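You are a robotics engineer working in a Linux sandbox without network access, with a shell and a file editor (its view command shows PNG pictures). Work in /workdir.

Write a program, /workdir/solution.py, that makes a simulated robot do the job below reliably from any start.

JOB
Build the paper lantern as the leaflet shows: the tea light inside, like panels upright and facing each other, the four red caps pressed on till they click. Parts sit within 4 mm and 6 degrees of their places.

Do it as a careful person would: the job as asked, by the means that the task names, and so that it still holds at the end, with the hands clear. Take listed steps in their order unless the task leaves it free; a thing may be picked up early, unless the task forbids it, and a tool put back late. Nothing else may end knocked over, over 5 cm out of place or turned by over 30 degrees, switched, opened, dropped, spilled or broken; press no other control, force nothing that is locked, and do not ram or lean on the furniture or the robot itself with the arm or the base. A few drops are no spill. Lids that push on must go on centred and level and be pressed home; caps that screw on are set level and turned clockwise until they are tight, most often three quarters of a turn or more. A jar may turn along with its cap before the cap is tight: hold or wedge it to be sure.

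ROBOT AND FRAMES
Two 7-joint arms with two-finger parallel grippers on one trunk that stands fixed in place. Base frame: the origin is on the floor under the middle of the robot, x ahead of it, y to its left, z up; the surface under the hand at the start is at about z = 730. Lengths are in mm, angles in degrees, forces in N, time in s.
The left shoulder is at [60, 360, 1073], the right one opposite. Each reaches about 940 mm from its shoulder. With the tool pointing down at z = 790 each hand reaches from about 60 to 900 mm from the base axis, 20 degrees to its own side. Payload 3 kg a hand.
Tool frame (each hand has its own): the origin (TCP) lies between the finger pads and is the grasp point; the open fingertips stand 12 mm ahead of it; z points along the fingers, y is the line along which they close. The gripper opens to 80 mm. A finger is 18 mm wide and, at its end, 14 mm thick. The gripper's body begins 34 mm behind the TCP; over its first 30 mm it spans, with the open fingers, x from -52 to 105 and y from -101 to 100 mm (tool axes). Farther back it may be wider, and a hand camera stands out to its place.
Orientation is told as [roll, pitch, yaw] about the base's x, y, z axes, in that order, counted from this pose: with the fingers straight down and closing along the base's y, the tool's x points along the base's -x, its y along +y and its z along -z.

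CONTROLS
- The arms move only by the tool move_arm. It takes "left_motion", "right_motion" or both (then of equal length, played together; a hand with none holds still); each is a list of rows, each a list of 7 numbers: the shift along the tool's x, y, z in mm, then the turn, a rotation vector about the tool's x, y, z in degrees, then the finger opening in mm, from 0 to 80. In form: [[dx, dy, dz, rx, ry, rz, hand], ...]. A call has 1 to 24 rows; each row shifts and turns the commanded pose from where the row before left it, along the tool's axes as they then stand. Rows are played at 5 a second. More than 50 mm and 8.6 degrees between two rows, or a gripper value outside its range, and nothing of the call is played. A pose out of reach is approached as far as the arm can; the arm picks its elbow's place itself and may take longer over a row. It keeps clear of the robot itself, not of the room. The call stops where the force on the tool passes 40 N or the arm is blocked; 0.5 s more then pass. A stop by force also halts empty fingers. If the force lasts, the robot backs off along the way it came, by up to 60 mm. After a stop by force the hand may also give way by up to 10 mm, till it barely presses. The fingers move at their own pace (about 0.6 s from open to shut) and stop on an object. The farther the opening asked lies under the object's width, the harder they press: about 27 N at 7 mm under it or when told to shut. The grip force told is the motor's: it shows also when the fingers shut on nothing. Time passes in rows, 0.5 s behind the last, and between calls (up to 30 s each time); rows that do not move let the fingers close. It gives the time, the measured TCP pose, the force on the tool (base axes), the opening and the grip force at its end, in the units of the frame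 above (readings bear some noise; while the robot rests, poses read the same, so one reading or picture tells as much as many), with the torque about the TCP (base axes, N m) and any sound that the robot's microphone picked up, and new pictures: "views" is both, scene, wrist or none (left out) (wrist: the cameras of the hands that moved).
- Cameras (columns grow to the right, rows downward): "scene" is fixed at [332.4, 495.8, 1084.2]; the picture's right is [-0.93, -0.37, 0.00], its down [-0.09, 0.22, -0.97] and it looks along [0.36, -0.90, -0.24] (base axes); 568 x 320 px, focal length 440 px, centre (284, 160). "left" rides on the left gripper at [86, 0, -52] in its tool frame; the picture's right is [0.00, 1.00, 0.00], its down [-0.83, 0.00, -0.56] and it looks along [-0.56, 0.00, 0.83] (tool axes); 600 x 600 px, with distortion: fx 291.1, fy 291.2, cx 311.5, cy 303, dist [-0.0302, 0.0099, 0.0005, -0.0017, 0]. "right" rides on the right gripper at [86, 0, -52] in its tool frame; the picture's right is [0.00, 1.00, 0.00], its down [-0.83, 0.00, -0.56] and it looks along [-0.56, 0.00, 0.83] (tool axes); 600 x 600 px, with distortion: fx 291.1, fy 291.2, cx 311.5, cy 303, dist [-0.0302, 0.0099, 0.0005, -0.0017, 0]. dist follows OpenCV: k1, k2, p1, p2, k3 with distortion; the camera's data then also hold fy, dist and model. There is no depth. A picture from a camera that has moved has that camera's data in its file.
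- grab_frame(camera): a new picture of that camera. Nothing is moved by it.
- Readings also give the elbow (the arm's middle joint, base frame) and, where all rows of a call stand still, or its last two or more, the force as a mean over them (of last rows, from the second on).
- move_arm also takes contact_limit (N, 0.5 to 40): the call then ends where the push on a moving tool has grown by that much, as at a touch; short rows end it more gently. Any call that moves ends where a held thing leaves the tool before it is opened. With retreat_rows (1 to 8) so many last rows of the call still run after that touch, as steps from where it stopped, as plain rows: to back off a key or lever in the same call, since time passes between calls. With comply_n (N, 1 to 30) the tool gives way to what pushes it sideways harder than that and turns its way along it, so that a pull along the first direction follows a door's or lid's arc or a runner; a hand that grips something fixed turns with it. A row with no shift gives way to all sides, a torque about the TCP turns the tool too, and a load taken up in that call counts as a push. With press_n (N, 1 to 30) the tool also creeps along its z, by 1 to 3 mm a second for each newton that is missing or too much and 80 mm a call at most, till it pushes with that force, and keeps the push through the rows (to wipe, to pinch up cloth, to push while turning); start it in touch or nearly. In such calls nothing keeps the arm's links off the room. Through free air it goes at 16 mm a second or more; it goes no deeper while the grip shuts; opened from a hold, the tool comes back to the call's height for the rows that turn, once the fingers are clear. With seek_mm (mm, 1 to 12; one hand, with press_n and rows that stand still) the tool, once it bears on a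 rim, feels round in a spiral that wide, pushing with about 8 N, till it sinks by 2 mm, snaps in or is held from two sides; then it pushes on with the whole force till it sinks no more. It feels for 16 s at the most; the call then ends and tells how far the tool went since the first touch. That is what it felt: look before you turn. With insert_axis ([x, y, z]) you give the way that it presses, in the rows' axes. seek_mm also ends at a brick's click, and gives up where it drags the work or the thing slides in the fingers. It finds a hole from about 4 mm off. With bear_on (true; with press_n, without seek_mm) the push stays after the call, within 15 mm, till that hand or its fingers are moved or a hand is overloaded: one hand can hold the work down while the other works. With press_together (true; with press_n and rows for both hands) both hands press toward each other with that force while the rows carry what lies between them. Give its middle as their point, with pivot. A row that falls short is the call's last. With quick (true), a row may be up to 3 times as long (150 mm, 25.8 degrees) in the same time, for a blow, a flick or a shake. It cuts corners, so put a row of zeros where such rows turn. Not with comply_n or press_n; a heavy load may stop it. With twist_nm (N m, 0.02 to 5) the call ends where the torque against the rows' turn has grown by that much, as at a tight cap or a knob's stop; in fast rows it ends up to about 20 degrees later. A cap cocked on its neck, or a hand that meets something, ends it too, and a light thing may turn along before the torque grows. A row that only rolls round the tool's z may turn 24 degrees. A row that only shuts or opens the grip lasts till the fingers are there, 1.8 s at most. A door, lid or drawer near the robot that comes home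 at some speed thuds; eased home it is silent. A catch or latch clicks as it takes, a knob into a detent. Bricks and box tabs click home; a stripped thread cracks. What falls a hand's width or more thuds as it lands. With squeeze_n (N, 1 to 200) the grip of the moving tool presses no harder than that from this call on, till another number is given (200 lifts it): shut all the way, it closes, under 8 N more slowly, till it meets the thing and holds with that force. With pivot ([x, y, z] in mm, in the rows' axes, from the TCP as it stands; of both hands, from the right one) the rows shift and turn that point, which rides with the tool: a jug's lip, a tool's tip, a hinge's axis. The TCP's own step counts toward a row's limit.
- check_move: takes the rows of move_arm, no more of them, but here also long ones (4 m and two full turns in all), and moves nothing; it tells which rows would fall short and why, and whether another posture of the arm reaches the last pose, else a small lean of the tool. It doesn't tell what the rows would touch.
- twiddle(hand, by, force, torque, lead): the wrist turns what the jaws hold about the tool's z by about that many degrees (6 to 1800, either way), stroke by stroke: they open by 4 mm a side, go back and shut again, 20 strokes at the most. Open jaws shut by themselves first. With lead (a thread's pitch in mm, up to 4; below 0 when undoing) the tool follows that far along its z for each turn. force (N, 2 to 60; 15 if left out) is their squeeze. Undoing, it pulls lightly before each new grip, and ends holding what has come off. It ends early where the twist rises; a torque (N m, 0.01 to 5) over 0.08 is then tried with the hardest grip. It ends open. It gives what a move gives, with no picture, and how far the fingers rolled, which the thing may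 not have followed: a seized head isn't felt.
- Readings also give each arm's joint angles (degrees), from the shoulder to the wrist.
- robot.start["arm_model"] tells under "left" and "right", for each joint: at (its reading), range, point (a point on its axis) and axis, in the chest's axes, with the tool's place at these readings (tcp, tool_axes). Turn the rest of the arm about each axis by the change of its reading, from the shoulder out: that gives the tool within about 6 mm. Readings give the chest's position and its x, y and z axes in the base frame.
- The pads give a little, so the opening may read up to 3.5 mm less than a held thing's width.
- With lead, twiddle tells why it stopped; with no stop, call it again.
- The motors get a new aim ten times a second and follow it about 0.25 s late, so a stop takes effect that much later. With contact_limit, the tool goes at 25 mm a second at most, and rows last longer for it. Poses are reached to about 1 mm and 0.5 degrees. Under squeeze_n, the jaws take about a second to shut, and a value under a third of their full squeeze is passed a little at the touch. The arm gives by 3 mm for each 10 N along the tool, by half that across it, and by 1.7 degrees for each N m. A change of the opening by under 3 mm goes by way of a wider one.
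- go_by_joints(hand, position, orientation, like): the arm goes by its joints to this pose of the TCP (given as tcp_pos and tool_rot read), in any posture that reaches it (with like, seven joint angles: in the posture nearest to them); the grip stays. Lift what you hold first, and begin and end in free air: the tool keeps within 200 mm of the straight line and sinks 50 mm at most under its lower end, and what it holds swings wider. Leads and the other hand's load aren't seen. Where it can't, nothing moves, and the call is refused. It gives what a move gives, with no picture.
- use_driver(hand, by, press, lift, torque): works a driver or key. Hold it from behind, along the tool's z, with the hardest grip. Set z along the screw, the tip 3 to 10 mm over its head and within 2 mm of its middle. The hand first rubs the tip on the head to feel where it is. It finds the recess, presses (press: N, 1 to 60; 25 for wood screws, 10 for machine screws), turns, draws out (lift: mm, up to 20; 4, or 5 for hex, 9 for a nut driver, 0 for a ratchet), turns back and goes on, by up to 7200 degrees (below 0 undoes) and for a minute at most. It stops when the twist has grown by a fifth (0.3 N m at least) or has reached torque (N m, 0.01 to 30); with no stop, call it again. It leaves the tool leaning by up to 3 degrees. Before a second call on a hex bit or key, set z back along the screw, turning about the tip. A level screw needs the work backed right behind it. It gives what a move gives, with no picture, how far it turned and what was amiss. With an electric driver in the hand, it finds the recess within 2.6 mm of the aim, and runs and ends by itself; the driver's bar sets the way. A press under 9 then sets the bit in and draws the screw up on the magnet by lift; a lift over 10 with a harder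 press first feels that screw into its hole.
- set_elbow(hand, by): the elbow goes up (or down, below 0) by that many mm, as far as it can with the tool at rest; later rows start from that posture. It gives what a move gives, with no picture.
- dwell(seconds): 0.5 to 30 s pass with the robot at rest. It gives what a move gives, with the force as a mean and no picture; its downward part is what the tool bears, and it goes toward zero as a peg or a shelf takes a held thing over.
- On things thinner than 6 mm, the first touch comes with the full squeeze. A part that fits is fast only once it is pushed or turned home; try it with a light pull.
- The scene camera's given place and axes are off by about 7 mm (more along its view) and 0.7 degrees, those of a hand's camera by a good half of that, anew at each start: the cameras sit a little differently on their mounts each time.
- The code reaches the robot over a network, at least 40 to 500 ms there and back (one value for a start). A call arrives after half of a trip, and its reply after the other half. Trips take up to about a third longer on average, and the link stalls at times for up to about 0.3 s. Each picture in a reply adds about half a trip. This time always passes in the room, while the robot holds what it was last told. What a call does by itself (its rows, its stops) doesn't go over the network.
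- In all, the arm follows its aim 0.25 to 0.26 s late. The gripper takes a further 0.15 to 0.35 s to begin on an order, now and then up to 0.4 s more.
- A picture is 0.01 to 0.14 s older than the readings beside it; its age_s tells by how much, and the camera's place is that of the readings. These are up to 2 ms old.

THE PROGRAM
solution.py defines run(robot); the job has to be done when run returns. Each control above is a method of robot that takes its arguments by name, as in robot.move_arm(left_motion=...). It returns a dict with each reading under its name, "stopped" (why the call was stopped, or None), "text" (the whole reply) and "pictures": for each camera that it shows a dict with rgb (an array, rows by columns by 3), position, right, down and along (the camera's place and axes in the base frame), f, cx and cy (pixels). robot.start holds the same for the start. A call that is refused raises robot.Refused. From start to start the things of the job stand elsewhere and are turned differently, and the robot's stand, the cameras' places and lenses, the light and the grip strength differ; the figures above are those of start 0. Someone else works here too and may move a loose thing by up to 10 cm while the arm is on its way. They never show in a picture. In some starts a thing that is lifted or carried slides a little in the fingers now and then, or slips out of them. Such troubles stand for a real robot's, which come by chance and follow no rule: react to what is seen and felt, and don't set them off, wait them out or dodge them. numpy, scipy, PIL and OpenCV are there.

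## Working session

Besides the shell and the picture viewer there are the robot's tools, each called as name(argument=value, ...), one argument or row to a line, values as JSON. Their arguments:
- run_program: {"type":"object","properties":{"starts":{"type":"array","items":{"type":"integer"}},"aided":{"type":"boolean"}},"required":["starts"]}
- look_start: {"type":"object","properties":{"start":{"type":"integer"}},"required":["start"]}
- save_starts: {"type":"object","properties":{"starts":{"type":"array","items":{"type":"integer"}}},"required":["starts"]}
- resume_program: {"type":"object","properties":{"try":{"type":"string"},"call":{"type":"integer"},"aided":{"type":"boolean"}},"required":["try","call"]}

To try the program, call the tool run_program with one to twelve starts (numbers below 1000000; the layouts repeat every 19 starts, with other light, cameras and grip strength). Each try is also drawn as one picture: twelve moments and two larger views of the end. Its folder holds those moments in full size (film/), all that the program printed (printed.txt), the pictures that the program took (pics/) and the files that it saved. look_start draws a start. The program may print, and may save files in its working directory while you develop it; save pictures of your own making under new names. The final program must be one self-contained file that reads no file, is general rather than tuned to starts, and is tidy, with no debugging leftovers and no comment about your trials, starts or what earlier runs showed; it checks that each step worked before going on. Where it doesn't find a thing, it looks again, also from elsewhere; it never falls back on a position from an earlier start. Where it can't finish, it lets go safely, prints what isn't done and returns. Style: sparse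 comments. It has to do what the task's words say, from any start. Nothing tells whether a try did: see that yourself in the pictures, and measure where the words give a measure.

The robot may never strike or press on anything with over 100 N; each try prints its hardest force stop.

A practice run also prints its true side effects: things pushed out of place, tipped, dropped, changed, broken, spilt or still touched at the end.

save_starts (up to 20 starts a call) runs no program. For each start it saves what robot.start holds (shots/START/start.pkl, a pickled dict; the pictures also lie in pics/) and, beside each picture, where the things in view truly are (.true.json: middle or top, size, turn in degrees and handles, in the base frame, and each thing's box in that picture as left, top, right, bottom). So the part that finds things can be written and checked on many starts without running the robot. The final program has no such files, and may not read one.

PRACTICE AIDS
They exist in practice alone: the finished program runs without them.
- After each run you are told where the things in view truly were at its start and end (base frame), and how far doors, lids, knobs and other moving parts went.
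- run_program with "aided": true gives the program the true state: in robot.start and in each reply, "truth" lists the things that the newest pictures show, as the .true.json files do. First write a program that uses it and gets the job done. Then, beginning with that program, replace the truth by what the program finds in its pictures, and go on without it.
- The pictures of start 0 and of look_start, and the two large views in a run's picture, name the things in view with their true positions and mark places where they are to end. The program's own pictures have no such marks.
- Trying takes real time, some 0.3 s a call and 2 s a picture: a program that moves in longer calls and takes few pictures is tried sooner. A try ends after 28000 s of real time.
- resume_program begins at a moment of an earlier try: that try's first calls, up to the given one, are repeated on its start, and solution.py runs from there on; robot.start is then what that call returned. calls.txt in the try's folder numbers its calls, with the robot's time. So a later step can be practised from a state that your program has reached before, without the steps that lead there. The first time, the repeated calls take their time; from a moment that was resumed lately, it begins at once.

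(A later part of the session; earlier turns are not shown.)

```bash
cd /workdir && cat src/d_arm.py src/e_plan.py
```

```text
# ---------------------------------------------------------------- the arms

WRIST, WRIST_OFFSET, ARM_REACH, ROLL_RANGE = 207.0, 88.0, 712.0, 148.0
EASY = 12.0  # reach kept in reserve where there is a choice


def raised(T, height):
    return at(0, 0, height) @ T


def backed(T, height):
    """The tool raised, at first along the plane between its pads."""
    y = T[:3, 1]
    return at(*height * UP - y * (1, 1, 0) * y[2] * min(height, 45) / (1 - y[2] ** 2)) @ T


def tool_lean(T):
    return 180 - lean(T)


def room(T, solids, opening, load=(), enough=30.0):
    """The least gap that the hand, its fingers and its load leave at pose T."""
    return clearance(moved(T, [*PADDED_HAND, *finger_boxes(opening), *load]), solids, enough)


class Arm:
    def __init__(self, robot, state, side):
        self.robot, self.state, self.side = robot, state, side
        self.sign = 1 if side == "left" else -1
        self.shoulder = np.add(state["arm_model"][side]["point"][0], state["chest position"])
        self.read_pose()
        self.mount = inv(self.pose) @ camera_pose(state["pictures"][side])
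        self.offset, self.tint = np.eye(4), np.zeros(2)
        self.midway = 0.0  # the tool's y at which the camera sees the jaws meet
        self.opening = 80.0
        self.load = self.hold = None

    def read(self, name):
        return self.state[f"{self.side}_{name}"]

    def read_pose(self):
        self.pose = at(*self.read("tcp_pos"))
        self.pose[:3, :3] = Rotation.from_euler("xyz", self.read("tool_rot"), degrees=True).as_matrix() * (-1, 1, -1)

    @property
    def gap(self):
        return float(np.clip(self.read("finger_gap"), 0, 80))

    def solids(self):
        return moved(self.pose, HAND + finger_boxes(self.gap))

    def look(self):
        picture = self.robot.grab_frame(camera=self.side)["pictures"][self.side]
        self.pose = camera_pose(picture) @ inv(self.mount)
        return View(picture, self.offset, self.tint, moved(self.pose, PALM + finger_boxes(self.gap)))

    def correct(self, view):
        view.eye, view.tint = view.told @ self.offset, self.tint
        return view

    def facing(self, point, yaw, tilt, distance, aside=0.0, below=0.0):
        """The tool pose from which the camera has the point at that place before it."""
        T = down(yaw, tilt)
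        return at(*(point - carry(T @ self.mount, (aside, -below, distance)))) @ T

    def split(self, T):
        """A tool pose as position, swing off the vertical, and yaw counted within the wrist's range."""
        axis = np.cross(-UP, T[:3, 2])
        swing = unit(axis) * tool_lean(T)
        middle = self.middle_yaw(T)
        return np.r_[T[:3, 3], swing[:2], middle + wrap(heading(-(spin(-swing) @ T)[:3, 0]) - middle)]

    def middle_yaw(self, T):
        return heading(T[:3, 3] - self.shoulder) - 45 * self.sign

    def spare_reach(self, T):
        d = T[:3, 3] - WRIST * T[:3, 2] - self.shoulder
        along = d @ T[:3, 2]
        return ARM_REACH - math.hypot(along, math.sqrt(max(d @ d - along ** 2, 0)) - WRIST_OFFSET)

    def reaches(self, T, reserve=EASY):
        return self.spare_reach(T) >= reserve and abs(self.split(T)[5] - self.middle_yaw(T)) <= ROLL_RANGE

    def track(self, T):
        """Points under the arm, seen from above, with the tool at T."""
        return np.linspace(self.shoulder, T[:3, 3] - WRIST * T[:3, 2], 25)[:, :2]

    def over(self, T, height, lift=raised):
        """That far above T, and drawn in toward the shoulder if the arm would have to stretch for it."""
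        high = lift(T, height)
        lacking = max(min(self.spare_reach(T), EASY) - self.spare_reach(high), 0)
        return at(*unit((self.shoulder - T[:3, 3]) * (1, 1, 0)) * 1.15 * lacking) @ high

    def between(self, a, b, pace, turn=8.0):
        a, b = self.split(a), self.split(b)
        d = b - a
        count = max(1, math.ceil(max(norm(d[:3]) / pace, (norm(d[3:5]) + abs(d[5])) / turn)))
        return [at(*v[:3]) @ spin((v[3], v[4], 0)) @ down(v[5]) for v in np.linspace(a, b, count + 1)[1:]]

    def rows(self, path, pace, turn=8.0, pause=1, start=None):
        out, last = [], self.pose if start is None else start
        for goal in path:
            for T in self.between(last, goal, pace, turn):
                change = inv(last) @ T
                out.append([*map(float, change[:3, 3]), *map(float, turn_of(change)), self.opening])
                last = T
            out += self.still(pause)
        return out

    def still(self, count):
        return [[0.0] * 6 + [self.opening]] * count

    def can(self, path):
        rows = self.rows(path, 1000, 70, 0)[:24]
        try:
            return "fall short:" not in self.robot.check_move(**{self.side + "_motion": rows})["text"]
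        except self.robot.Refused:
            return False

    def play(self, rows, **options):
        """Plays the rows and tells why they were stopped, if they were."""
        for i in range(0, len(rows), 24):
            self.send(rows[i:i + 24], **options)
            stopped = self.state["stopped"]
            if self.load:
                self.feel_load(stopped)
            if stopped:
                return stopped
        return None

    def send(self, rows, **options):
        try:
            reply = self.robot.move_arm(**{self.side + "_motion": rows}, **options)
        except self.robot.Refused as refusal:
            raise Trouble(f"a move was refused: {refusal}")
        self.state.update(reply)
        self.state["sounds"] += (reply.get("heard") or "").replace(",", " ").split()
        self.read_pose()

    def feel_load(self, stopped):
        part = self.load
        part.pose = self.pose @ self.hold
        if stopped:
            self.send(self.still(3))
        if self.gap < 1.5:
            self.load, part.lost = None, True
            raise Trouble(f"the {part.name} slipped out of the fingers")

    def go(self, *path, pace=40.0, **options):
        for way in (path, path[-1:]):
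            stopped = self.play(self.rows(way, pace), **options)
            miss = inv(self.pose) @ path[-1]
            if stopped or norm(miss[:3, 3]) < 8 and norm(turn_of(miss)) < 4:
                return stopped
        return "it fell short"

    def rise(self, height, pace=10.0):
        return self.go(self.over(self.pose, height, backed), pace=pace)

    def set_fingers(self, opening):
        self.opening = float(np.clip(opening, 0, 80))
        self.play(self.still(3))

    def align(self, goal, tip=(0, 0, 0), within=0.3):
        """Small yielding moves till the point `tip` of the tool is where the goal has it."""
        for attempt in range(8):
            error = carry(goal, tip) - carry(self.pose, tip)
            askew = norm(turn_of(inv(self.pose) @ goal)) > 0.6 + 0.15 * attempt
            if not askew and norm(error * (1, 1, 0.4)) < within + 0.03 * attempt:
                return True
            if askew or norm(error) > 8:
                self.go(goal, pace=8.0, contact_limit=8)
            else:
                self.play(self.rows([at(*error) @ self.pose], 4.0, pause=0), comply_n=5)
        return False

    def press(self, force, rows, **options):
        """Creeps straight down till it bears with that force."""
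        axis = [float(v) for v in -self.pose[2, :3]]
        return self.play(self.still(rows), press_n=force, insert_axis=axis, **options)

    def touch_down(self, goal):
        """Feels for the surface at that pose and tells how much higher it is, or None if it is not there."""
        if self.go(raised(goal, 3.5), pace=4.0, contact_limit=3):
            return None
        self.align(raised(goal, 2.5), within=0.6)
        self.press(2, 12)
        self.play(self.still(1))
        height = self.pose[2, 3] - goal[2, 3]
        return height if abs(height) < 2.5 else None

    def route(self, goal, solids, opening):
        """Up, across and down again, no higher than needed. None if there is no such way."""
        load = moved(self.hold, self.load.shape.solids) if self.load else ()
        opening = self.gap if self.load else max(self.gap, opening)
        start, tight, wanted = self.pose, [], 24 if self.load else 16
        at_start, at_goal = (room(T, solids, opening, load) for T in (start, goal))

        def least(a, b, needed):
            gap = 30.0
            for T in self.between(a, b, 15, 8):
                gap = min(gap, room(T, solids, opening, load))
                if gap < needed:
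                    break
            return gap

        def ways():
            for lift in (0, 20, 45, 70, 100, 130, 165, 200, 240):
                level = max(start[2, 3], goal[2, 3]) + lift
                a, b = (self.over(T, level - T[2, 3]) for T in (start, goal))
                if least(start, a, -50) < min(at_start - 1.5, 3) or least(goal, b, -50) < min(at_goal - 1.5, 3):
                    continue
                gap = min(least(a, b, 5), room(a, solids, opening, load))
                path = [T for T, end in ((a, start), (b, goal)) if norm(T[:3, 3] - end[:3, 3]) > 3] + [goal]
                if gap >= wanted:
                    yield path
                elif gap >= 5:
                    tight.append((gap, path))
            yield from (path for _, path in sorted(tight, key=lambda way: -way[0]))

        return next((path for path in itertools.islice(ways(), 4) if self.can(path)), None)


# ---------------------------------------------------------------- where to grip

ROUND = tuple(range(0, 360, 15))
TILTS = sorted(range(-55, 56, 5), key=abs)


MAKESHIFT, ANY_COST = 125, 260


def grips_of(kind):
    """Tool poses in the part's frame that hold it, each with a cost."""
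    if kind == "frame":
        return [(abs(tilt) + extra, at(-PITCH - 1, 0, z) @ down(yaw, tilt)) for yaw in (90, -90)
                for tilt in TILTS[:7] for z, extra in ((4, 0), (7, 2), (10, 4), (13.5, 8), (15, 12))]
    if kind == "panel":
        return [(abs(tilt) + 0.6 * abs(x), at(x, 0, PANEL_HEIGHT - 8) @ down(0, tilt))
                for tilt in TILTS for x in (0, -14, 14, -28, 28)]
    heights = dict(light=(21, 23, 24.5), post=(96, 99, 102), cap=(15, 16.5, 18.5))[kind]
    return [(0.5 * abs(tilt) + 2 * i, at(0, 0, z) @ down(0, tilt)) for tilt in TILTS for i, z in enumerate(heights)]


def makeshift_grips(kind):
    """Grips that serve only to set a fallen part right: on any edge of a panel, and across anything that lies."""
    if kind == "frame":
        return []
    if kind == "panel":
        halves = (PANEL_HALF, PANEL_HEIGHT / 2)
        return [(MAKESHIFT + 0.1 * abs(tilt - 45 * x), at(0, 0, halves[1]) @ ry(90 * edge)
                 @ at(x * (halves[edge % 2] - 11), 0, halves[1 - edge % 2] - 8) @ down(0, tilt))
                for edge in range(4) for x in (0, -0.5, 0.5, -1, 1) for tilt in (0, -15, 15, -30, 30, -45, 45, -55, 55)]
    offsets, heights = dict(light=((0, 5), (17, 10, 21)), post=((5, 8), (90, 70, 50, 20)), cap=((6, 8.5), (13, 9, 17)))[kind]
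    return [(MAKESHIFT + 0.5 * x + i, at(side * x, 0, z) @ down(0, side * tilt)) for side in (-1, 1)
            for tilt in (35, 45, 55, 70, 90, 110, 135) for x in offsets for i, z in enumerate(heights)]


# Per kind: its width between the pads, and the turns that leave it unchanged.
KINDS = dict(base=(0, (0,)), light=(38, ROUND), post=(20, (0, 90, 180, 270)), panel=(4, (0, 180)),
             frame=(26, (0, 90, 180, 270)), cap=(17.4, ROUND))
GRIPS = {kind: sorted((option for option in grips_of(kind) + makeshift_grips(kind)
                       if clearance(moved(option[1], HAND), SHAPES[kind].solids) > 0.9), key=lambda option: option[0])
         for kind in KINDS if kind != "base"}


class Part:
    def __init__(self, kind, name, pose=None):
        self.kind, self.name, self.pose, self.shape = kind, name, pose, SHAPES[kind]
        self.width, self.turns = KINDS[kind]
        self.lost = pose is None
        self.seat, self.clicked = None, False

    def solids(self):
        return moved(self.pose, self.shape.solids)

    @property
    def middle(self):
        return carry(self.pose, self.shape.middle)

    @property
    def top(self):
        return carry(self.pose, self.shape.corners)[:, 2].max()

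    @property
    def fallen(self):
        return lean(self.pose) > 12

    def posed(self, pose):
        return Part(self.kind, self.name, pose)

    def miss(self, pose):
        """How far the part is from that pose, in mm and degrees."""
        turns = [lean(inv(pose) @ self.pose)]
        if self.turns != ROUND:
            turns.append(abs(wrap(heading((inv(pose) @ self.pose)[:3, 0]), 360 / len(self.turns))))
        return norm(self.middle - carry(pose, self.shape.middle)), max(turns)


class Seat:
    """A place for a part, how far the part goes into or over it, and whether it is in the lantern."""

    def __init__(self, pose, entry, final=True):
        self.pose, self.entry, self.final = pose, entry, final


Stance = collections.namedtuple("Stance", "cost part tool opening")
Plan = collections.namedtuple("Plan", "cost arm part seat take leave grip")


def stances(arm, part, pose, grip, rise, cants=(0,)):
    """The tool poses within reach for a grip on the part at `pose`, cheapest first."""
    found = []
    for turn, cant in itertools.product(part.turns, cants):
        T = pose @ rz(turn) @ grip @ rx(cant)
        spare = min(arm.spare_reach(T), arm.spare_reach(raised(T, rise)))
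        if spare >= 0 and tool_lean(T) < 62 and arm.reaches(T, 0):
            roll = abs(arm.split(T)[5] - heading(T[:3, 3] - arm.shoulder))
            stretch = 0.5 * max(0, EASY + 10 - spare) + 42 * (spare < EASY)
            cost = 0.25 * tool_lean(T) + 0.03 * roll + stretch + 1.5 * abs(cant)
            found.append(Stance(cost, pose @ rz(turn), T, 0))
    return sorted(found, key=lambda s: s.cost)


def roomiest(options, width, solids, limit):
    """The cheapest stance once tight room is counted in, if any stays under the limit."""
    best = None
    for option, (extra, dear) in itertools.product(options, ((13, 0), (6, 6))):
        cost = option.cost + dear
        if cost >= limit or room(option.tool, solids, width + extra, enough=1) < 0.8:
            continue
        gap = 7.0
        for height in (7, 20, 40, 65, 95, 130):
            gap = min(gap, room(backed(option.tool, height), solids, width + extra, enough=7))
            if gap < 0.5:
                break
        cost += 4 * (7 - gap) + 60 * (gap < 2)
        if gap >= 0.5 and cost < limit:
            best, limit = option._replace(cost=cost, opening=width + extra), cost
    return best


def plan_move(arm, part, seat, solids, limit=120.0, barred=()):
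    """The best way for the arm to take the part to the seat, or None."""
    best = None
    cants = (0, -5, 5, -10, 10) if part.kind == "cap" and limit > 50 and not part.fallen else (0,)
    for index, (cost, grip) in enumerate(GRIPS[part.kind]):
        if cost >= limit:
            break
        if index in barred:
            continue
        takes = stances(arm, part, part.pose, grip, 25, cants)
        leaves = stances(arm, part, seat.pose, grip, seat.entry + 14)
        if not takes or not leaves:
            continue
        take = roomiest(takes, part.width, solids, limit - cost - leaves[0].cost)
        leave = take and roomiest(leaves, part.width, solids, limit - cost - take.cost)
        if leave:
            limit = cost + take.cost + leave.cost
            best = Plan(limit, arm, part, seat, take, leave, index)
    return best
```

```bash
cd /workdir && cat src/f_job.py
```

```text
# ---------------------------------------------------------------- looking round

TABLE_LEVEL = 730.0
SURE = 0.55
# Views of the base: yaw, tilt, distance, and how far aside and below it lies in the picture.
RIGHT_LOOKS = ((0, -28, 240, 0, 40), (0, 8, 240, 60, 0), (-70, 25, 200, 0, 0), (-75, 0, 240, -60, 10),
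               (20, -10, 165, 0, 10), (90, 0, 220, 50, 20))
LEFT_LOOKS = ((-10, -30, 270, 30, 30), (-25, -15, 330, -40, 0), (-20, -38, 230, 0, 30), (-50, -20, 340, 0, 0))
# Views of the table: the point looked at, in the base's frame, then yaw and tilt.
LOOKOUTS = ((0, -250, 0, 10), (-20, 210, 90, 15), (-40, 200, 10, 0), (-220, -20, 0, 25), (40, 0, -60, 20),
            (-200, -280, -30, 20), (40, 90, 100, 25), (-220, 240, 45, 20), (60, -160, 60, 20), (60, 240, 50, -10))


def base_in(view):
    """The base's pose from one picture alone, or None."""
    shape = SHAPES["base"]
    silhouette = Silhouette(shape, [view.within(np.eye(4), [box((0, 3000), (-3000, 3000), (0, TABLE_LEVEL))])], [])
    points = np.mgrid[350:1050:8, -750:450:8, TABLE_LEVEL + 35:TABLE_LEVEL + 36].reshape(3, -1).T
    best, needed = None, 0.8
    for peak in silhouette.peaks(points, 16):
        T = silhouette.climb(np.array([at(*peak) @ rz(yaw) for yaw in span(40, 2)]), (1, 1, 0, 0, 0, 1))[0][0]
        T = T @ rz(wrap(heading(T[:3, 0]), 90) - heading(T[:3, 0]))
        pose, quality = locate(shape, T, [view], T, {0: span(9, 1.5), 1: span(9, 1.5), 5: span(7, 1.75)}, (5, 5, 8, 0, 0, 3), 3)
        note("base", quality)  #D
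        if quality > needed:
            best, needed = pose, quality
    return best


class Workshop:
    """Knows where the parts are, and finds them again."""

    def __init__(self, robot):
        self.state = dict(robot.start, sounds=[])
        self.right, self.left = (Arm(robot, self.state, side) for side in ("right", "left"))
        self.base = Part("base", "base")
        self.parts = [self.base]
        self.board = self.built_on = None
        self.shoved = []
        self.prints = collections.defaultdict(list)

    def other(self, arm):
        return self.left if arm is self.right else self.right

    def solids(self, *without):
        if self.board is None:
            return []
        known = [part for part in self.parts if part.pose is not None and part not in without]
        return moved(self.board, FIXTURES) + [solid for part in known for solid in part.solids()]

    def obstacles(self, arm, *without):
        other = [(B, half + 12) for B, half in self.other(arm).solids()]
        return self.solids(arm.load, *without) + other

    def floor(self, points):
        """The height of the board or the table under each point."""
        below = np.c_[points[:, :2], np.full(len(points), self.board[2, 3] - BASE_HEIGHT - 4)]
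        off_board = distances(below, moved(self.board, [BOARD])) > 0
        return self.board[2, 3] - BASE_HEIGHT - BOARD_THICK * off_board

    def look(self, arm):
        view = arm.look()
        view.blocks += self.other(arm).solids()
        return view

    def among(self, views, part):
        solids = self.solids(part)
        return [view.within(np.eye(4), solids) for view in views]

    def travel(self, arm, goal, opening=None):
        """Moves the hand clear of all known things, and tells whether it got there."""
        opening = arm.opening if opening is None or arm.load else opening
        path = arm.route(goal, self.obstacles(arm), opening)
        if path is None:
            return False
        arm.opening = float(opening)
        stopped = arm.go(*path)
        note("travel stopped", arm.side, stopped) if stopped else 0  #D
        return not stopped

    def park(self, arm):
        goal = at(*arm.shoulder + (350, 70 * arm.sign, 0)) @ down()
        if norm(arm.pose[:3, 3] - goal[:3, 3]) > 30 and not self.travel(arm, goal):
            arm.go(raised(arm.pose, max(0, goal[2, 3] - 40 - arm.pose[2, 3])), goal, contact_limit=10)

    def face(self, arm, part, unlike=(), ranges=(190, 240, 300)):
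        """Brings the arm's camera to a clear view of the part, from a side other than the `unlike` views."""
        points = carry(part.pose, part.shape.skin[::1 + len(part.shape.skin) // 40])
        sight = self.solids(part) + self.other(arm).solids()
        solids = self.obstacles(arm)
        yaw_now = arm.split(arm.pose)[5]
        other = self.other(arm).track(self.other(arm).pose)
        options = []
        for yaw, tilt, distance in itertools.product(range(-180, 180, 15), (-45, -30, -15, 0, 15, 30), ranges):
            T = arm.facing(part.middle, yaw, tilt, distance)
            if not arm.reaches(T, EASY + 10) or cdist(arm.track(T), other).min() < 200:
                continue
            eye = (T @ arm.mount)[:3, 3]
            line = unit(eye - part.middle)
            cost = 60 * hidden(eye, points, sight, 0, 3).mean() + 0.06 * distance + 0.1 * abs(tilt)
            cost += 0.03 * abs(arm.split(T)[5] - yaw_now)
            cost += sum(120 * max(0, line @ unit(view.eye[:3, 3] - part.middle) - 0.75) for view in unlike)
            if part.kind == "panel":
                cost += 70 * max(0, 0.65 - abs(line @ part.pose[:3, 1]))
            options.append((cost, T))
        roomy = (T for _, T in sorted(options, key=lambda o: o[0]) if room(T, solids, 80) >= 22)
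        return any(self.travel(arm, T, 80) for T in itertools.islice(roomy, 6))

    def find_base(self):
        arm = self.right
        for ahead, aside in ((500, 130), (480, -80), (430, 330), (380, 130)):
            if self.travel(arm, at(*arm.shoulder + (ahead, aside, 10)) @ down(0, 12), 80):
                view = self.look(arm)
                self.board = self.base.pose = base_in(view)
                if self.board is not None:
                    self.base.lost = False
                    return view
        raise Trouble("the base was not found")

    def calibrate(self, arm, looks):
        """Measures how the arm's camera sits and what its tint is. The first arm also fixes the base's pose."""
        views, before = [], self.base.pose
        for yaw, tilt, *place in looks:
            T = arm.facing(before[:3, 3], yaw + heading(before[:3, 0]), tilt, *place)
            if arm.reaches(T) and room(T, self.obstacles(arm), 80) >= 20 and self.travel(arm, T, 80):
                views.append(self.look(arm))
        if len(views) < 2:
            raise Trouble(f"the {arm.side} camera could not get a look at the base")
        clear = self.among(views, self.base)
        arm.offset, pose, qualities = calibrate(clear, before, arm is self.left)
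        note("calibrated", arm.side, six(arm.offset), six(pose), qualities)  #D
        if np.median(qualities) < 0.75:
            raise Trouble(f"the {arm.side} camera's pictures do not agree on the base")
        if arm is self.right:
            self.board = self.built_on = pose
            for part in self.parts:
                if part.pose is not None:
                    part.pose = pose @ inv(before) @ part.pose
        board = carry(pose, [(x, y, -BASE_HEIGHT) for x in range(-190, 120, 12) for y in range(-170, 120, 12)])
        shades = [sample(v.chroma(), v.project(board))[v.sees(board)] for v in self.among(views, None)]
        arm.tint = np.median(np.vstack(shades), 0) - BOARD_CHROMA
        return [arm.correct(view) for view in views]

    def refit(self, part, views, search=6.0, spread=(3, 3, 0.5, 0.7, 0.7, 2)):
        """Fits the part near where it is thought to be, and tells whether it is there."""
        views = self.among(views, part)
        pivot, grid = at(*part.middle), {0: span(search, 1), 1: span(search, 1)}
        racked = [T for T in self.board @ np.array(PANEL_SLOTS) if part.kind == "panel"
                  and norm(carry(inv(T), part.middle) - 50 * UP) < 14 and abs(T[:3, 1] @ part.pose[:3, 1]) > 0.99]
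        if racked:
            pivot, grid, spread = racked[0], {0: span(8, 1), 3: span(5, 0.5)}, (3, 0.7, 0.4, 2, 0.3, 0.7)
        pose = refine(part.shape, part.pose, views, pivot, spread)
        quality = agreement(part.shape, pose, views)[0]
        if quality < 0.72 or racked:
            pose, quality = max((pose, quality), locate(part.shape, part.pose, views, pivot, grid, spread, 3),
                                key=lambda f: f[1])
        note("refit", part.name, six(inv(pivot) @ pose @ inv(part.pose) @ pivot), quality)  #D
        show(part, pose, views)  #D
        if quality >= SURE:
            part.pose, part.lost = pose, False
        return quality >= SURE

    def search(self, part, views, near=None, standing=False):
        """The part's likely poses with their agreement, all over the table or near a point."""
        shape, views = part.shape, self.among(views, part)
        wooden = shape.colour == "brown"
        unlike = [other for other in self.parts if other is part or (other.shape.colour == "brown") != wooden]
        alike = moved(self.board, [LEAFLET, BACKDROP] + STANDS * wooden) + self.solids(*unlike)[len(FIXTURES):]
        silhouette = Silhouette(shape, views, alike)

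        def guesses(point):
            if standing:
                poses = np.array([at(*point) @ rz(yaw) for yaw in range(0, 90, 2)])
            else:
                poses = at(*point) @ steps_of(np.c_[np.zeros((500, 3)), Rotation.random(500, 0).as_rotvec(degrees=True)])
            poses, fills = silhouette.climb(poses @ at(*-shape.middle), (1, 1, 1, not standing, not standing, 1))
            return list(poses[fills > max(0.03, 0.6 * fills[0])])

        if near is None:
            points = carry(self.board, np.mgrid[-400:200:7, -520:520:7, -30:130:9].reshape(3, -1).T)
            groups = map(guesses, silhouette.peaks(points, 5))
            if part.kind == "post" and not standing:
                groups = [self.across_base(shape, views), *groups]
        else:
            groups = [[part.pose, *guesses(near)]]
        for poses in filter(None, groups):
            pose, quality = self.best_fit(part, poses, views, standing)
            cover = silhouette.score(pose[None], of_shown=True)[0]
            note("cover", cover)  #D
            if cover > -0.05 and self.may_rest(part, pose):
                yield pose, quality

    def may_rest(self, part, pose):
        """Whether the part would neither float nor be sunk into the floor at that pose."""
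        points = carry(pose, part.shape.corners)
        return ((points[:, 2] - self.floor(points)).min() > -7 - BOARD_THICK * (part.kind == "panel")
                and clearance(part.posed(pose).solids(), self.solids(part)) < 7)

    def across_base(self, shape, views):
        """Where a post might lie on the base. Their colour is the same, so only edges can tell."""
        shifts = np.array([at(along, across) for along in span(72, 8) for across in span(66, 2)])
        found = []
        for yaw in range(0, 180, 3):
            axes = self.base.pose @ at(0, 0, 10) @ rz(yaw)
            lying = ry(90) @ at(*-shape.middle)
            poses = axes @ shifts @ lying
            score = scores(shape, axes @ at(0, 40) @ lying, views, poses, 1.5)
            found.append((score.max(), poses[score.argmax()]))
        return [pose for _, pose in sorted(found, key=lambda f: -f[0])[:8]]

    def best_fit(self, part, poses, views, standing):
        """Fits the edges from each distinct pose, and the opposite one, and keeps the best."""
        shape, fits, tried = part.shape, [], []
        middle = at(*shape.middle)
        if not standing:
            poses = [T @ middle @ rx(turn) @ inv(middle) for T in poses for turn in (0, 180)]
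        for T in poses:
            if len(tried) < (3 if standing else 24) and all(
                    np.greater(part.posed(T).miss(other), (3, 400 / (shape.size + 8))).any() for other in tried):
                tried.append(T)
                pivot = at(*carry(T, shape.middle))
                spread = (4, 4, 4, 1, 1, 4) if standing else (4, 4, 4, 8, 8, 8)
                T = locate(shape, T, views, pivot, {axis: span(4, 2) for axis in range(3)}, spread, 1)[0]
                T = refine(shape, T, views, pivot, spread)
                fits.append((T, agreement(shape, T, views)[0]))
        pose, quality = max(fits, key=lambda fit: fit[1] + 0.03 * (lean(fit[0]) < 10))
        note("search", part.name, carry(pose, shape.middle), pose[:3, 2], quality, sorted((round(f[1], 2), round(lean(f[0]))) for f in fits)[::-1][:5])  #D
        show(part, pose, views)  #D
        return pose, quality

    def examine(self, part, needed=SURE):
        """Measures the part's pose closely from several sides, and tells whether it is there."""
        arm, views = self.left if part.middle[1] > 130 else self.right, []
        self.park(self.other(arm))
        for _ in range(3):
            if self.face(arm, part, views, (part.shape.size + 130, 240, 300)):
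                views.append(self.look(arm))
        for pose, quality in self.search(part, views, part.middle) if views else ():
            if quality >= needed:
                self.settle(part, pose)
                if part.kind == "panel":
                    self.tell_top(part, views)
                return True
        return False

    def settle(self, part, pose):
        """Takes the pose over. A round part is turned to have its y level, and the base takes its load along."""
        if part.turns == ROUND:
            pose = pose @ rz(heading(-pose[2, :2]))
        if part is self.base:
            pose = at(*pose[:2, 3], self.board[2, 3]) @ rz(heading(self.board[:3, 0]) + wrap(
                heading(pose[:3, 0]) - heading(self.board[:3, 0]), 90))
            change = pose @ inv(self.built_on)
            for other in self.parts:
                if other.seat:
                    other.pose, other.seat = change @ other.pose, Seat(change @ other.seat.pose, other.seat.entry)
            self.built_on = pose
        part.pose, part.lost = pose, False

    def tell_top(self, panel, views):
        """Turns the panel's pose over if its print shows that it is the other way up."""
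        papers = [paper_in(view, panel.pose) for view in self.among(views, panel)]
        same, flipped = (np.sum(np.sort([likeness(paper[::way], known) for paper in papers
                                         for known in self.prints[panel.name]])[-3:]) for way in (1, -1))
        note("top", same / 3, flipped / 3)  #D
        if flipped > same:
            panel.pose = panel.pose @ at(0, 0, PANEL_HEIGHT) @ rx(180)

    def look_out(self, x, y, yaw, tilt):
        self.park(self.left)
        T = self.right.facing(carry(self.board, (x, y, -BASE_HEIGHT)), yaw, tilt, 380)
        return [self.look(self.right)] if self.right.reaches(T) and self.travel(self.right, T, 80) else []

    def find(self, part):
        """Looks where the part was, then from more and more places, till it is found."""
        if part.pose is not None and self.examine(part):
            return
        part.pose, part.lost, views = None, True, []
        for count, lookout in enumerate(LOOKOUTS, 1):
            views += self.look_out(*lookout)
            if views and count in (5, len(LOOKOUTS)):
                for part.pose, _ in sorted(self.search(part, views), key=lambda fit: -fit[1])[:3]:
                    if self.examine(part, SURE + 0.12 * (count == 5)):
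                        return
                part.pose = None
        raise Trouble(f"the {part.name} was not found")

    def survey(self):
        self.park(self.left)
        overview = self.find_base()
        B = self.base.pose
        self.posts = [Part("post", "post", B @ slot) for slot in POST_SLOTS]
        self.panels = [Part("panel", "panel", B @ slot) for slot in PANEL_SLOTS]
        self.frame = Part("frame", "top frame", B @ FRAME_SLOT)
        self.light = Part("light", "tea light")
        self.caps = [Part("cap", "cap") for _ in range(4)]
        self.parts += [*self.posts, *self.panels, self.frame, self.light, *self.caps]

        views = self.calibrate(self.right, RIGHT_LOOKS) + [self.right.correct(overview)]
        for lookout in LOOKOUTS[:3]:
            views += self.look_out(*lookout)
        self.park(self.right)
        views += self.calibrate(self.left, LEFT_LOOKS)
        self.park(self.left)

        for part in self.parts[1:]:
            if part.pose is None or not self.refit(part, views, 4, (2, 2, 0.3, 2, 2, 2)):
                fits = self.search(part, views, standing=True)
                part.pose = next((pose for pose, quality in fits if quality >= SURE), None)
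                part.lost = part.pose is None
        for panel in self.panels:
            if panel.lost:
                self.find(panel)
                views += [self.look(self.right), self.look(self.left)]
            self.read_print(panel, views)
        note([(p.name, six(inv(self.base.pose) @ p.pose)) for p in self.parts if not p.lost])  #D

    def read_print(self, panel, views):
        """Names an upright panel by its colour, and remembers how its print looks."""
        points, views = carry(panel.pose, PAPER[::4, ::4].reshape(-1, 3)), self.among(views, panel)
        shares = {"red": 0.0, "blue": 0.0}
        for view, colour in itertools.product(views, shares):
            squareness = (unit(view.eye[:3, 3] - panel.middle) @ panel.pose[:3, 1]) ** 2
            shares[colour] += squareness * sample(view.mask(colour), view.project(points))[view.sees(points)].sum()
        panel.name = "blossom panel" if shares["red"] > shares["blue"] else "wave panel"
        self.prints[panel.name] += sorted((paper_in(view, panel.pose) for view in views), key=norm)[-3:]
```

```bash
cd /workdir && cat src/g_hand.py src/i_build.py
```

```text
# ---------------------------------------------------------------- handling

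class Handler(Workshop):
    """Takes one part from where it is to a seat."""

    def plan(self, part, seats, limit=120.0):
        """The cheapest way to move the part to one of the seats that the arm also confirms."""
        solids = self.solids(part)
        barred = collections.defaultdict(list)
        for _ in range(5):
            best = None
            for bound in sorted({min(limit, 30), limit}):
                for (arm, extra), seat in itertools.product(((self.right, 0), (self.left, 10)), seats):
                    plan = plan_move(arm, part, seat, solids, (best.cost if best else bound) - extra, barred[arm, seat])
                    best = plan._replace(cost=plan.cost + extra) if plan else best
                if best:
                    break
            if best is None:
                return None
            take, leave = best.take.tool, best.leave.tool
            self.park(self.other(best.arm))
            if best.arm.can([raised(take, 25), take, raised(leave, best.seat.entry + 14), leave]):
                return best
            note("cannot", best.arm.side, best.arm.split(take), best.arm.split(leave))  #D
            barred[best.arm, best.seat].append(best.grip)
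        return None

    def confirm(self, arm, part, search):
        if not self.refit(part, [self.look(arm)], search):
            part.lost = True
            raise Trouble(f"the {part.name} is not where it was")

    def confirm_base(self, views):
        quality, shown = agreement(self.base.shape, self.base.pose, self.among(views, self.base))
        note("base seen", quality, shown)  #D
        if shown >= 25 and quality < 0.3:
            self.base.lost = True
            raise Trouble("the base is not where it was")

    def pick(self, plan):
        """Takes the part, looking twice on the way in."""
        arm, part, take = plan.arm, plan.part, plan.take
        note("PICK", part.name, arm.side, plan.cost, arm.split(take.tool), take.opening, arm.split(plan.leave.tool))  #D
        planned, edge_on = part.middle, part.kind == "panel"
        grip = inv(part.pose) @ take.tool @ at(0, -arm.midway, 0)
        clear = part.top - take.tool[2, 3] + 18
        if edge_on and self.face(arm, part):
            self.confirm(arm, part, 12)
        if not self.travel(arm, arm.over(part.pose @ grip, clear + 35, backed), max(take.opening, 44)):
            raise Trouble(f"no way leads to the {part.name}")
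        if not edge_on:
            self.confirm(arm, part, 12)
        if norm(part.middle - planned) > (8 if edge_on else 4):
            raise Trouble(f"the {part.name} has shifted")
        arm.opening = float(take.opening)
        arm.go(arm.over(part.pose @ grip, clear + 3, backed), pace=20.0)
        if not edge_on:
            self.confirm(arm, part, 4)
        goal = part.pose @ grip
        arm.align(arm.over(goal, clear, backed), within=0.9)
        if arm.go(backed(goal, 2.5), pace=5.0, contact_limit=5):
            arm.rise(clear + 10)
            part.lost = True
            raise Trouble(f"the fingers met something beside the {part.name}")
        arm.align(goal, within=0.4)
        self.grasp(arm, part, GRIPS[part.kind][plan.grip][1])

    def grasp(self, arm, part, grip):
        """Shuts the fingers round the part and lifts it."""
        opening = arm.opening
        arm.set_fingers(0)
        note("gripped", arm.gap, arm.read("wrist_force"))  #D
        if not max(part.width - 4.5, 1.5) < arm.gap < part.width + 1.5:
            self.let_go(arm, part, opening)
            part.lost = True
            raise Trouble(f"the fingers missed the {part.name}")
        arm.load, arm.hold = part, at(0, arm.midway, 0) @ inv(grip)
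        part.seat, part.clicked = None, False
        self.listen()
        if arm.rise(25, 8.0):
            raise Trouble(f"the {part.name} did not come free")

    def measure_hold(self, arm, watched):
        """Fits the held part to fresh pictures, as it may have slid in the fingers. The other hand may watch too."""
        part, helper, views = arm.load, self.other(arm), []
        if watched and self.face(helper, part, ranges=(240, 300, 360)):
            views.append(self.look(helper))
        views.append(self.look(arm))
        self.park(helper)
        self.confirm_base(views)
        views = [view.within(arm.pose) for view in self.among(views, part)]
        sag = ry(math.degrees(math.atan2(-arm.pose[2, 0], -arm.pose[2, 2])))
        spread, good = (4, 1, 4, 0.7, 4, 0.7), 0.8
        if part.kind == "cap":
            # One camera can hardly tell how far off a cap is, and things slide downward.
            spread, good = (2 if watched else 0.25, 1, 3, 0, 2, 0), 0.62
        hold, quality = locate(part.shape, arm.hold, views, sag, {1: span(2.5, 0.25), 2: np.arange(5.0)}, spread, 4)
        first = quality  #D
        for turn in (0, 16):
            if quality < good:
                grid = {0: span(10, 1), 2: np.arange(-8.0, 25), 4: span(turn, 1)}
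                other, better = locate(part.shape, arm.hold, views, sag, grid, spread, 8)
                if better > quality + 0.06:
                    hold, quality = other, better
        note("hold", part.name, six(hold @ inv(arm.hold)), first, quality, arm.gap)  #D
        show(part, hold, views)  #D
        if quality >= SURE:
            arm.hold, part.pose = hold, arm.pose @ hold
        if quality >= 0.7 and part.kind != "frame":
            arm.midway = -inv(hold)[1, 3]

    def sink(self, arm, seat, entry, seek):
        """Lets the held part down with a light push, and tells whether it got to the bottom."""
        def height():
            return arm.load.pose[2, 3] - seat[2, 3]

        for _ in range(8):
            before = height()
            if 20 < before < entry - 5:
                arm.go(raised(arm.pose, 5 - before), pace=5.0, contact_limit=8, comply_n=3)
            arm.press(5, 10)
            note("sunk", six(inv(seat) @ arm.load.pose), arm.read("wrist_force"))  #D
            if arm.read("wrist_force")[2] < 2.5 and before - height() > 1.5 and height() > -3:
                continue
            if height() < 3:
                return True
            if before - height() > 1.5:
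                continue
            if not seek or height() < entry - 6:
                return False
            seek = False
            arm.press(8, 10, seek_mm=4)
            note("sought", six(inv(seat) @ arm.load.pose), arm.read("wrist_force"))  #D
        return False

    def put(self, arm, seat, pose, opening):
        """Carries the held part over the seat, lines it up, lets it in and lets go. `pose` is the seat's, turned to suit."""
        part = arm.load
        between_pins = part.kind == "panel" and seat.final
        over = seat.entry + (PIN + 8 if between_pins else 14)
        if not self.travel(arm, arm.over(pose @ inv(arm.hold), over)):
            raise Trouble(f"no way leads to the place for the {part.name}")
        foot = (0, 0, -TENON if part.kind == "post" else 0)
        for attempt in range(6):
            self.measure_hold(arm, part.kind == "panel" or attempt > 0)
            goal, tip = pose @ inv(arm.hold), carry(arm.hold, foot)
            if between_pins:
                arm.align(arm.over(goal, over - 3), tip, 0.8)
                arm.go(raised(goal, seat.entry + 3), pace=5.0, contact_limit=3)
            arm.align(raised(goal, seat.entry + 3), tip, 0.3 if seat.entry else 1.0)
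            note("aligned", six(inv(pose) @ part.pose), arm.read("wrist_force"))  #D
            if self.sink(arm, pose, seat.entry, attempt in (2, 4)):
                break
            arm.rise(over - (part.pose[2, 3] - pose[2, 3]), 8.0)
        else:
            self.base.lost = seat.final
            raise Trouble(f"the {part.name} did not go in")
        if part.kind == "cap" and seat.final:
            self.click(arm, part, (8, 11, 14))
        self.let_go(arm, part, opening)
        self.listen(part if seat.final else None)
        self.check(arm, part, seat, pose)

    def click(self, arm, cap, forces):
        """Presses harder and harder till the cap is heard to snap, then eases off."""
        for force in forces:
            self.listen(cap)
            if not cap.clicked:
                arm.press(force, 6)
                note("cap", force, arm.pose[2, 3] - self.base.pose[2, 3], arm.read("wrist_force"))  #D
        arm.press(2, 5)
        self.listen(cap)

    def listen(self, cap=None):
        """A snap is the cap at hand going home. A pop may be any cap coming loose."""
        for sound in self.state["sounds"]:
            if sound == "snap" and cap:
                cap.clicked = True
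            elif sound == "pop":
                for other in self.caps:
                    other.clicked = False
        self.state["sounds"] = []

    def let_go(self, arm, part, opening):
        arm.load = None
        arm.set_fingers(opening)
        arm.rise(max(part.top - arm.pose[2, 3], 0) + 40, 12.0)

    def check(self, arm, part, seat, pose):
        """Looks whether the part sits on its seat, from a second place if the first look doesn't show it."""
        part.pose = pose
        if part.kind == "panel":
            self.face(arm, part)
        views = [self.look(arm)]
        seen = self.refit(part, views, 4, (2, 2, 2, 2, 2, 2))
        if not seen or any(np.greater(part.miss(seat.pose), (2.5, 3.5))):
            part.pose = pose
            if self.face(arm, part, unlike=views):
                views.append(self.look(arm))
            seen = self.refit(part, views, 6, (3, 3, 3, 3, 3, 3))
        note("LEFT", part.name, six(inv(pose) @ part.pose), seen)  #D
        if not seen:
            part.lost = True
            raise Trouble(f"the {part.name} is not where it was put")
        if seat.final and any(np.greater(part.miss(seat.pose), (3.5, 5))):
            raise Trouble(f"the {part.name} does not sit right")
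        part.seat = seat if seat.final else None

    def carry_out(self, plan):
        self.pick(plan)
        self.put(plan.arm, plan.seat, plan.leave.part, plan.leave.opening)

    def rests(self, part, tips=(0,)):
        """Free places outside the lantern where the part rests safely, tipped by one of these angles. Best first."""
        others = [solid for other in self.parts if other is not part and other.pose is not None for solid in other.solids()]
        seats = []
        for tip in tips:
            lowest = carry(ry(tip), part.shape.corners)[:, 2].min()
            tipped = at(-carry(ry(tip), part.shape.middle)[0], 0, -lowest) @ ry(tip) if tip else np.eye(4)
            if part.kind in RACKS and (part.kind == "panel" or not tip):
                slots, entry = RACKS[part.kind]
                places = [self.board @ slot @ tipped for slot in slots]
                seats += [Seat(T, entry, False) for T in places if clearance(part.posed(T).solids(), others) > 3]
            else:
                solids = self.solids(part)[2:]
                places = [self.board @ at(x, y, -BASE_HEIGHT) @ rz(90) @ tipped
                          for x in (-170, -145) for y in range(-200, 101, 20)]
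                places.sort(key=lambda T: 0.02 * norm(T[:3, 3] - part.middle) - clearance(part.posed(T).solids(), solids, 60))
                seats += [Seat(T, 0, False) for T in places[:2]]
        return seats

    def set_aside(self, arm):
        """Puts the held part down in a safe place."""
        part = arm.load
        self.park(self.other(arm))
        solids, grip = self.solids(part), inv(arm.hold)
        for seat in self.rests(part, (0, 90, -90, 180)[:dict(frame=1, panel=4).get(part.kind, 3)]):
            leave = roomiest(stances(arm, part, seat.pose, grip, seat.entry + 14), part.width, solids, 200)
            if leave and arm.load:
                try:
                    return self.put(arm, seat, leave.part, leave.opening)
                except Trouble as trouble:
                    print(trouble)
        if arm.load:
            depth = carry(part.pose, part.shape.corners)[:, 2].min() - self.floor(part.middle[None])[0]
            arm.go(raised(arm.pose, -depth), pace=5.0, contact_limit=4)
            self.let_go(arm, part, part.width + 13)
            part.lost = True


# ---------------------------------------------------------------- the leaflet's steps

class Builder(Rescuer):
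    def steps(self):
        return {"the tea light": [self.light], "the posts": self.posts,
                "the blossom panels": [p for p in self.panels if "blossom" in p.name],
                "the wave panels": [p for p in self.panels if "wave" in p.name],
                "the top frame": [self.frame], "the caps": self.caps}

    def pins(self):
        """Where the four pins leave the posts: as seen once a post stands, else as drawn."""
        B, out = self.base.pose, []
        for sx, sy in CORNERS:
            drawn = carry(B, (sx * PITCH, sy * PITCH, POST_BODY))
            seen = [carry(post.pose, (0, 0, POST_BODY)) for post in self.posts if post.seat]
            out.append(np.r_[next((p for p in seen if norm(p - drawn) < 8), drawn)[:2], drawn[2]])
        return np.array(out)

    def seats_for(self, part):
        B, pins = self.base.pose, self.pins()
        if part.kind == "light":
            return [Seat(B, 7)]
        if part.kind == "post":
            return [Seat(B @ at(sx * PITCH, sy * PITCH), TENON) for sx, sy in CORNERS]
        if part.kind == "panel":
            pairs = ((0, 1), (2, 3)) if "blossom" in part.name else ((0, 2), (1, 3))
            return [Seat(at(*(pins[i] + pins[j]) / 2 - POST_BODY * UP) @ rz(heading(pins[j] - pins[i])), POST_BODY)
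                    for i, j in pairs]
        if part.kind == "frame":
            return [Seat(at(*pins.mean(0)) @ rz(heading(B[:3, 0])), PIN)]
        return [Seat(at(*pin + FRAME_THICK * UP), PIN - FRAME_THICK) for pin in pins]

    def free_seats(self, part):
        taken = [other.seat.pose[:3, 3] for other in self.parts if other.seat and other.kind == part.kind]
        return [seat for seat in self.seats_for(part) if all(norm(seat.pose[:3, 3] - t) > 20 for t in taken)]

    def hemmed_in(self):
        """The loose caps that the hand could hardly get at once the lantern stands."""
        lantern = [box((-62, 62), (-62, 62), (0, POST_BODY)),
                   box((-FRAME_HALF, FRAME_HALF), (-FRAME_HALF, FRAME_HALF), (POST_BODY, POST_BODY + FRAME_THICK))]
        later = [*self.posts, *self.panels, self.frame, self.light]
        out = []
        for cap in self.caps:
            if cap.seat is None and not cap.lost:
                solids = self.solids(cap, *later) + moved(self.base.pose, lantern)
                if not any(plan_move(self.right, cap, seat, solids, 45) for seat in self.seats_for(cap)[::3]):
                    out.append(cap)
        return out

    def next_plan(self, loose):
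        """The next move for a step with these parts still loose."""
        seats = self.free_seats(loose[0])
        loose = sorted(loose, key=lambda part: -norm(part.middle - self.right.shoulder))
        if loose[0].kind in ("light", "post"):
            for cap in self.hemmed_in():
                plan = self.plan(cap, self.rests(cap), 100)
                if plan:
                    return plan
                loose.sort(key=lambda part: norm(part.middle - cap.middle))
                seats = [max(seats, key=lambda seat: norm(seat.pose[:3, 3] - cap.middle))]
        for limit, part in itertools.product((45, 120), loose):
            plan = self.plan(part, seats, limit)
            if plan:
                return plan
            if limit == 45 and part is loose[-1]:
                plan = self.relay(loose, seats)
                if plan:
                    return plan
        return None

    def relay(self, loose, seats):
        """A move to a resting place from which the lantern is in easy reach."""
        for part in loose:
            solids = self.solids(part)
            rests = [rest for rest in self.rests(part) if norm(rest.pose[:3, 3] - part.pose[:3, 3]) > 20
                     and any(plan_move(self.right, part.posed(rest.pose), seat, solids, 30) for seat in seats)]
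            plan = self.plan(part, rests)
            if plan:
                return plan
        return None

    def advance(self, loose):
        """Makes one move: finds what is lost, sets right what has fallen, else goes on with the step."""
        for part in self.parts:
            if part.lost:
                self.find(part)
        for part in self.parts:
            holes = self.free_seats(part) if part in loose and part.kind == "post" else []
            if part.seat is None and part.fallen and self.set_right(part, holes):
                return
        plan = self.next_plan(loose)
        if plan:
            self.carry_out(plan)
        elif not any(self.shove(part) for part in loose):
            loose[0].lost = True
            raise Trouble(f"the {loose[0].name} cannot be gripped where it is")

    def do_step(self, parts):
        troubles = collections.Counter()
        for _ in range(6 * len(parts) + 30):
            loose = [part for part in parts if part.seat is None]
            if not loose:
                return
            try:
                self.advance(loose)
            except Trouble as trouble:
                print(trouble)
                note("TROUBLE", trouble)  #D
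                troubles[str(trouble)] += 1
                self.free_hands()
                if troubles[str(trouble)] > 5:
                    raise
            checkpoint(self, "")  #D
        raise Trouble("the step took too many moves")

    def free_hands(self):
        for arm in (self.right, self.left):
            if arm.load:
                self.set_aside(arm)

    def press_home(self, cap):
        """Presses a cap that sits on its pin from above, with shut fingers."""
        arm, solids = self.right, self.solids(cap)
        options = [s for tilt in TILTS[:9] for s in stances(arm, cap, cap.pose, at(0, 0, 34) @ down(0, tilt), 30)]
        stance = roomiest(sorted(options, key=lambda s: s.cost), 0, solids, 200)
        if stance and self.travel(arm, raised(stance.tool, 25), 0):
            arm.go(stance.tool, pace=5.0, contact_limit=3)
            self.click(arm, cap, (5, 9, 13))
            arm.rise(30)

    def build(self):
        for parts in self.steps().values():
            self.do_step(parts)
        for cap in 2 * self.caps:
            if not cap.clicked:
                self.press_home(cap)

    def undone(self):
        if not hasattr(self, "caps"):
            return ["everything"]
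        left = [name for name, parts in self.steps().items() if not parts or any(p.seat is None for p in parts)]
        return left or ["the click of a cap"] * any(not cap.clicked for cap in self.caps)

    def stand_down(self):
        for action in (self.free_hands, lambda: self.park(self.left), lambda: self.park(self.right)):
            try:
                action()
            except Trouble as trouble:
                print(trouble)


def run(robot):
    job = Builder(robot)
    try:
        job.survey()
        checkpoint(job, "surveyed")  #D
        job.build()
    except Trouble as trouble:
        print("Giving up:", trouble)
    finally:
        job.stand_down()
        undone = job.undone()
        print("Not done: " + ", ".join(undone) if undone else "The lantern is built.")
```

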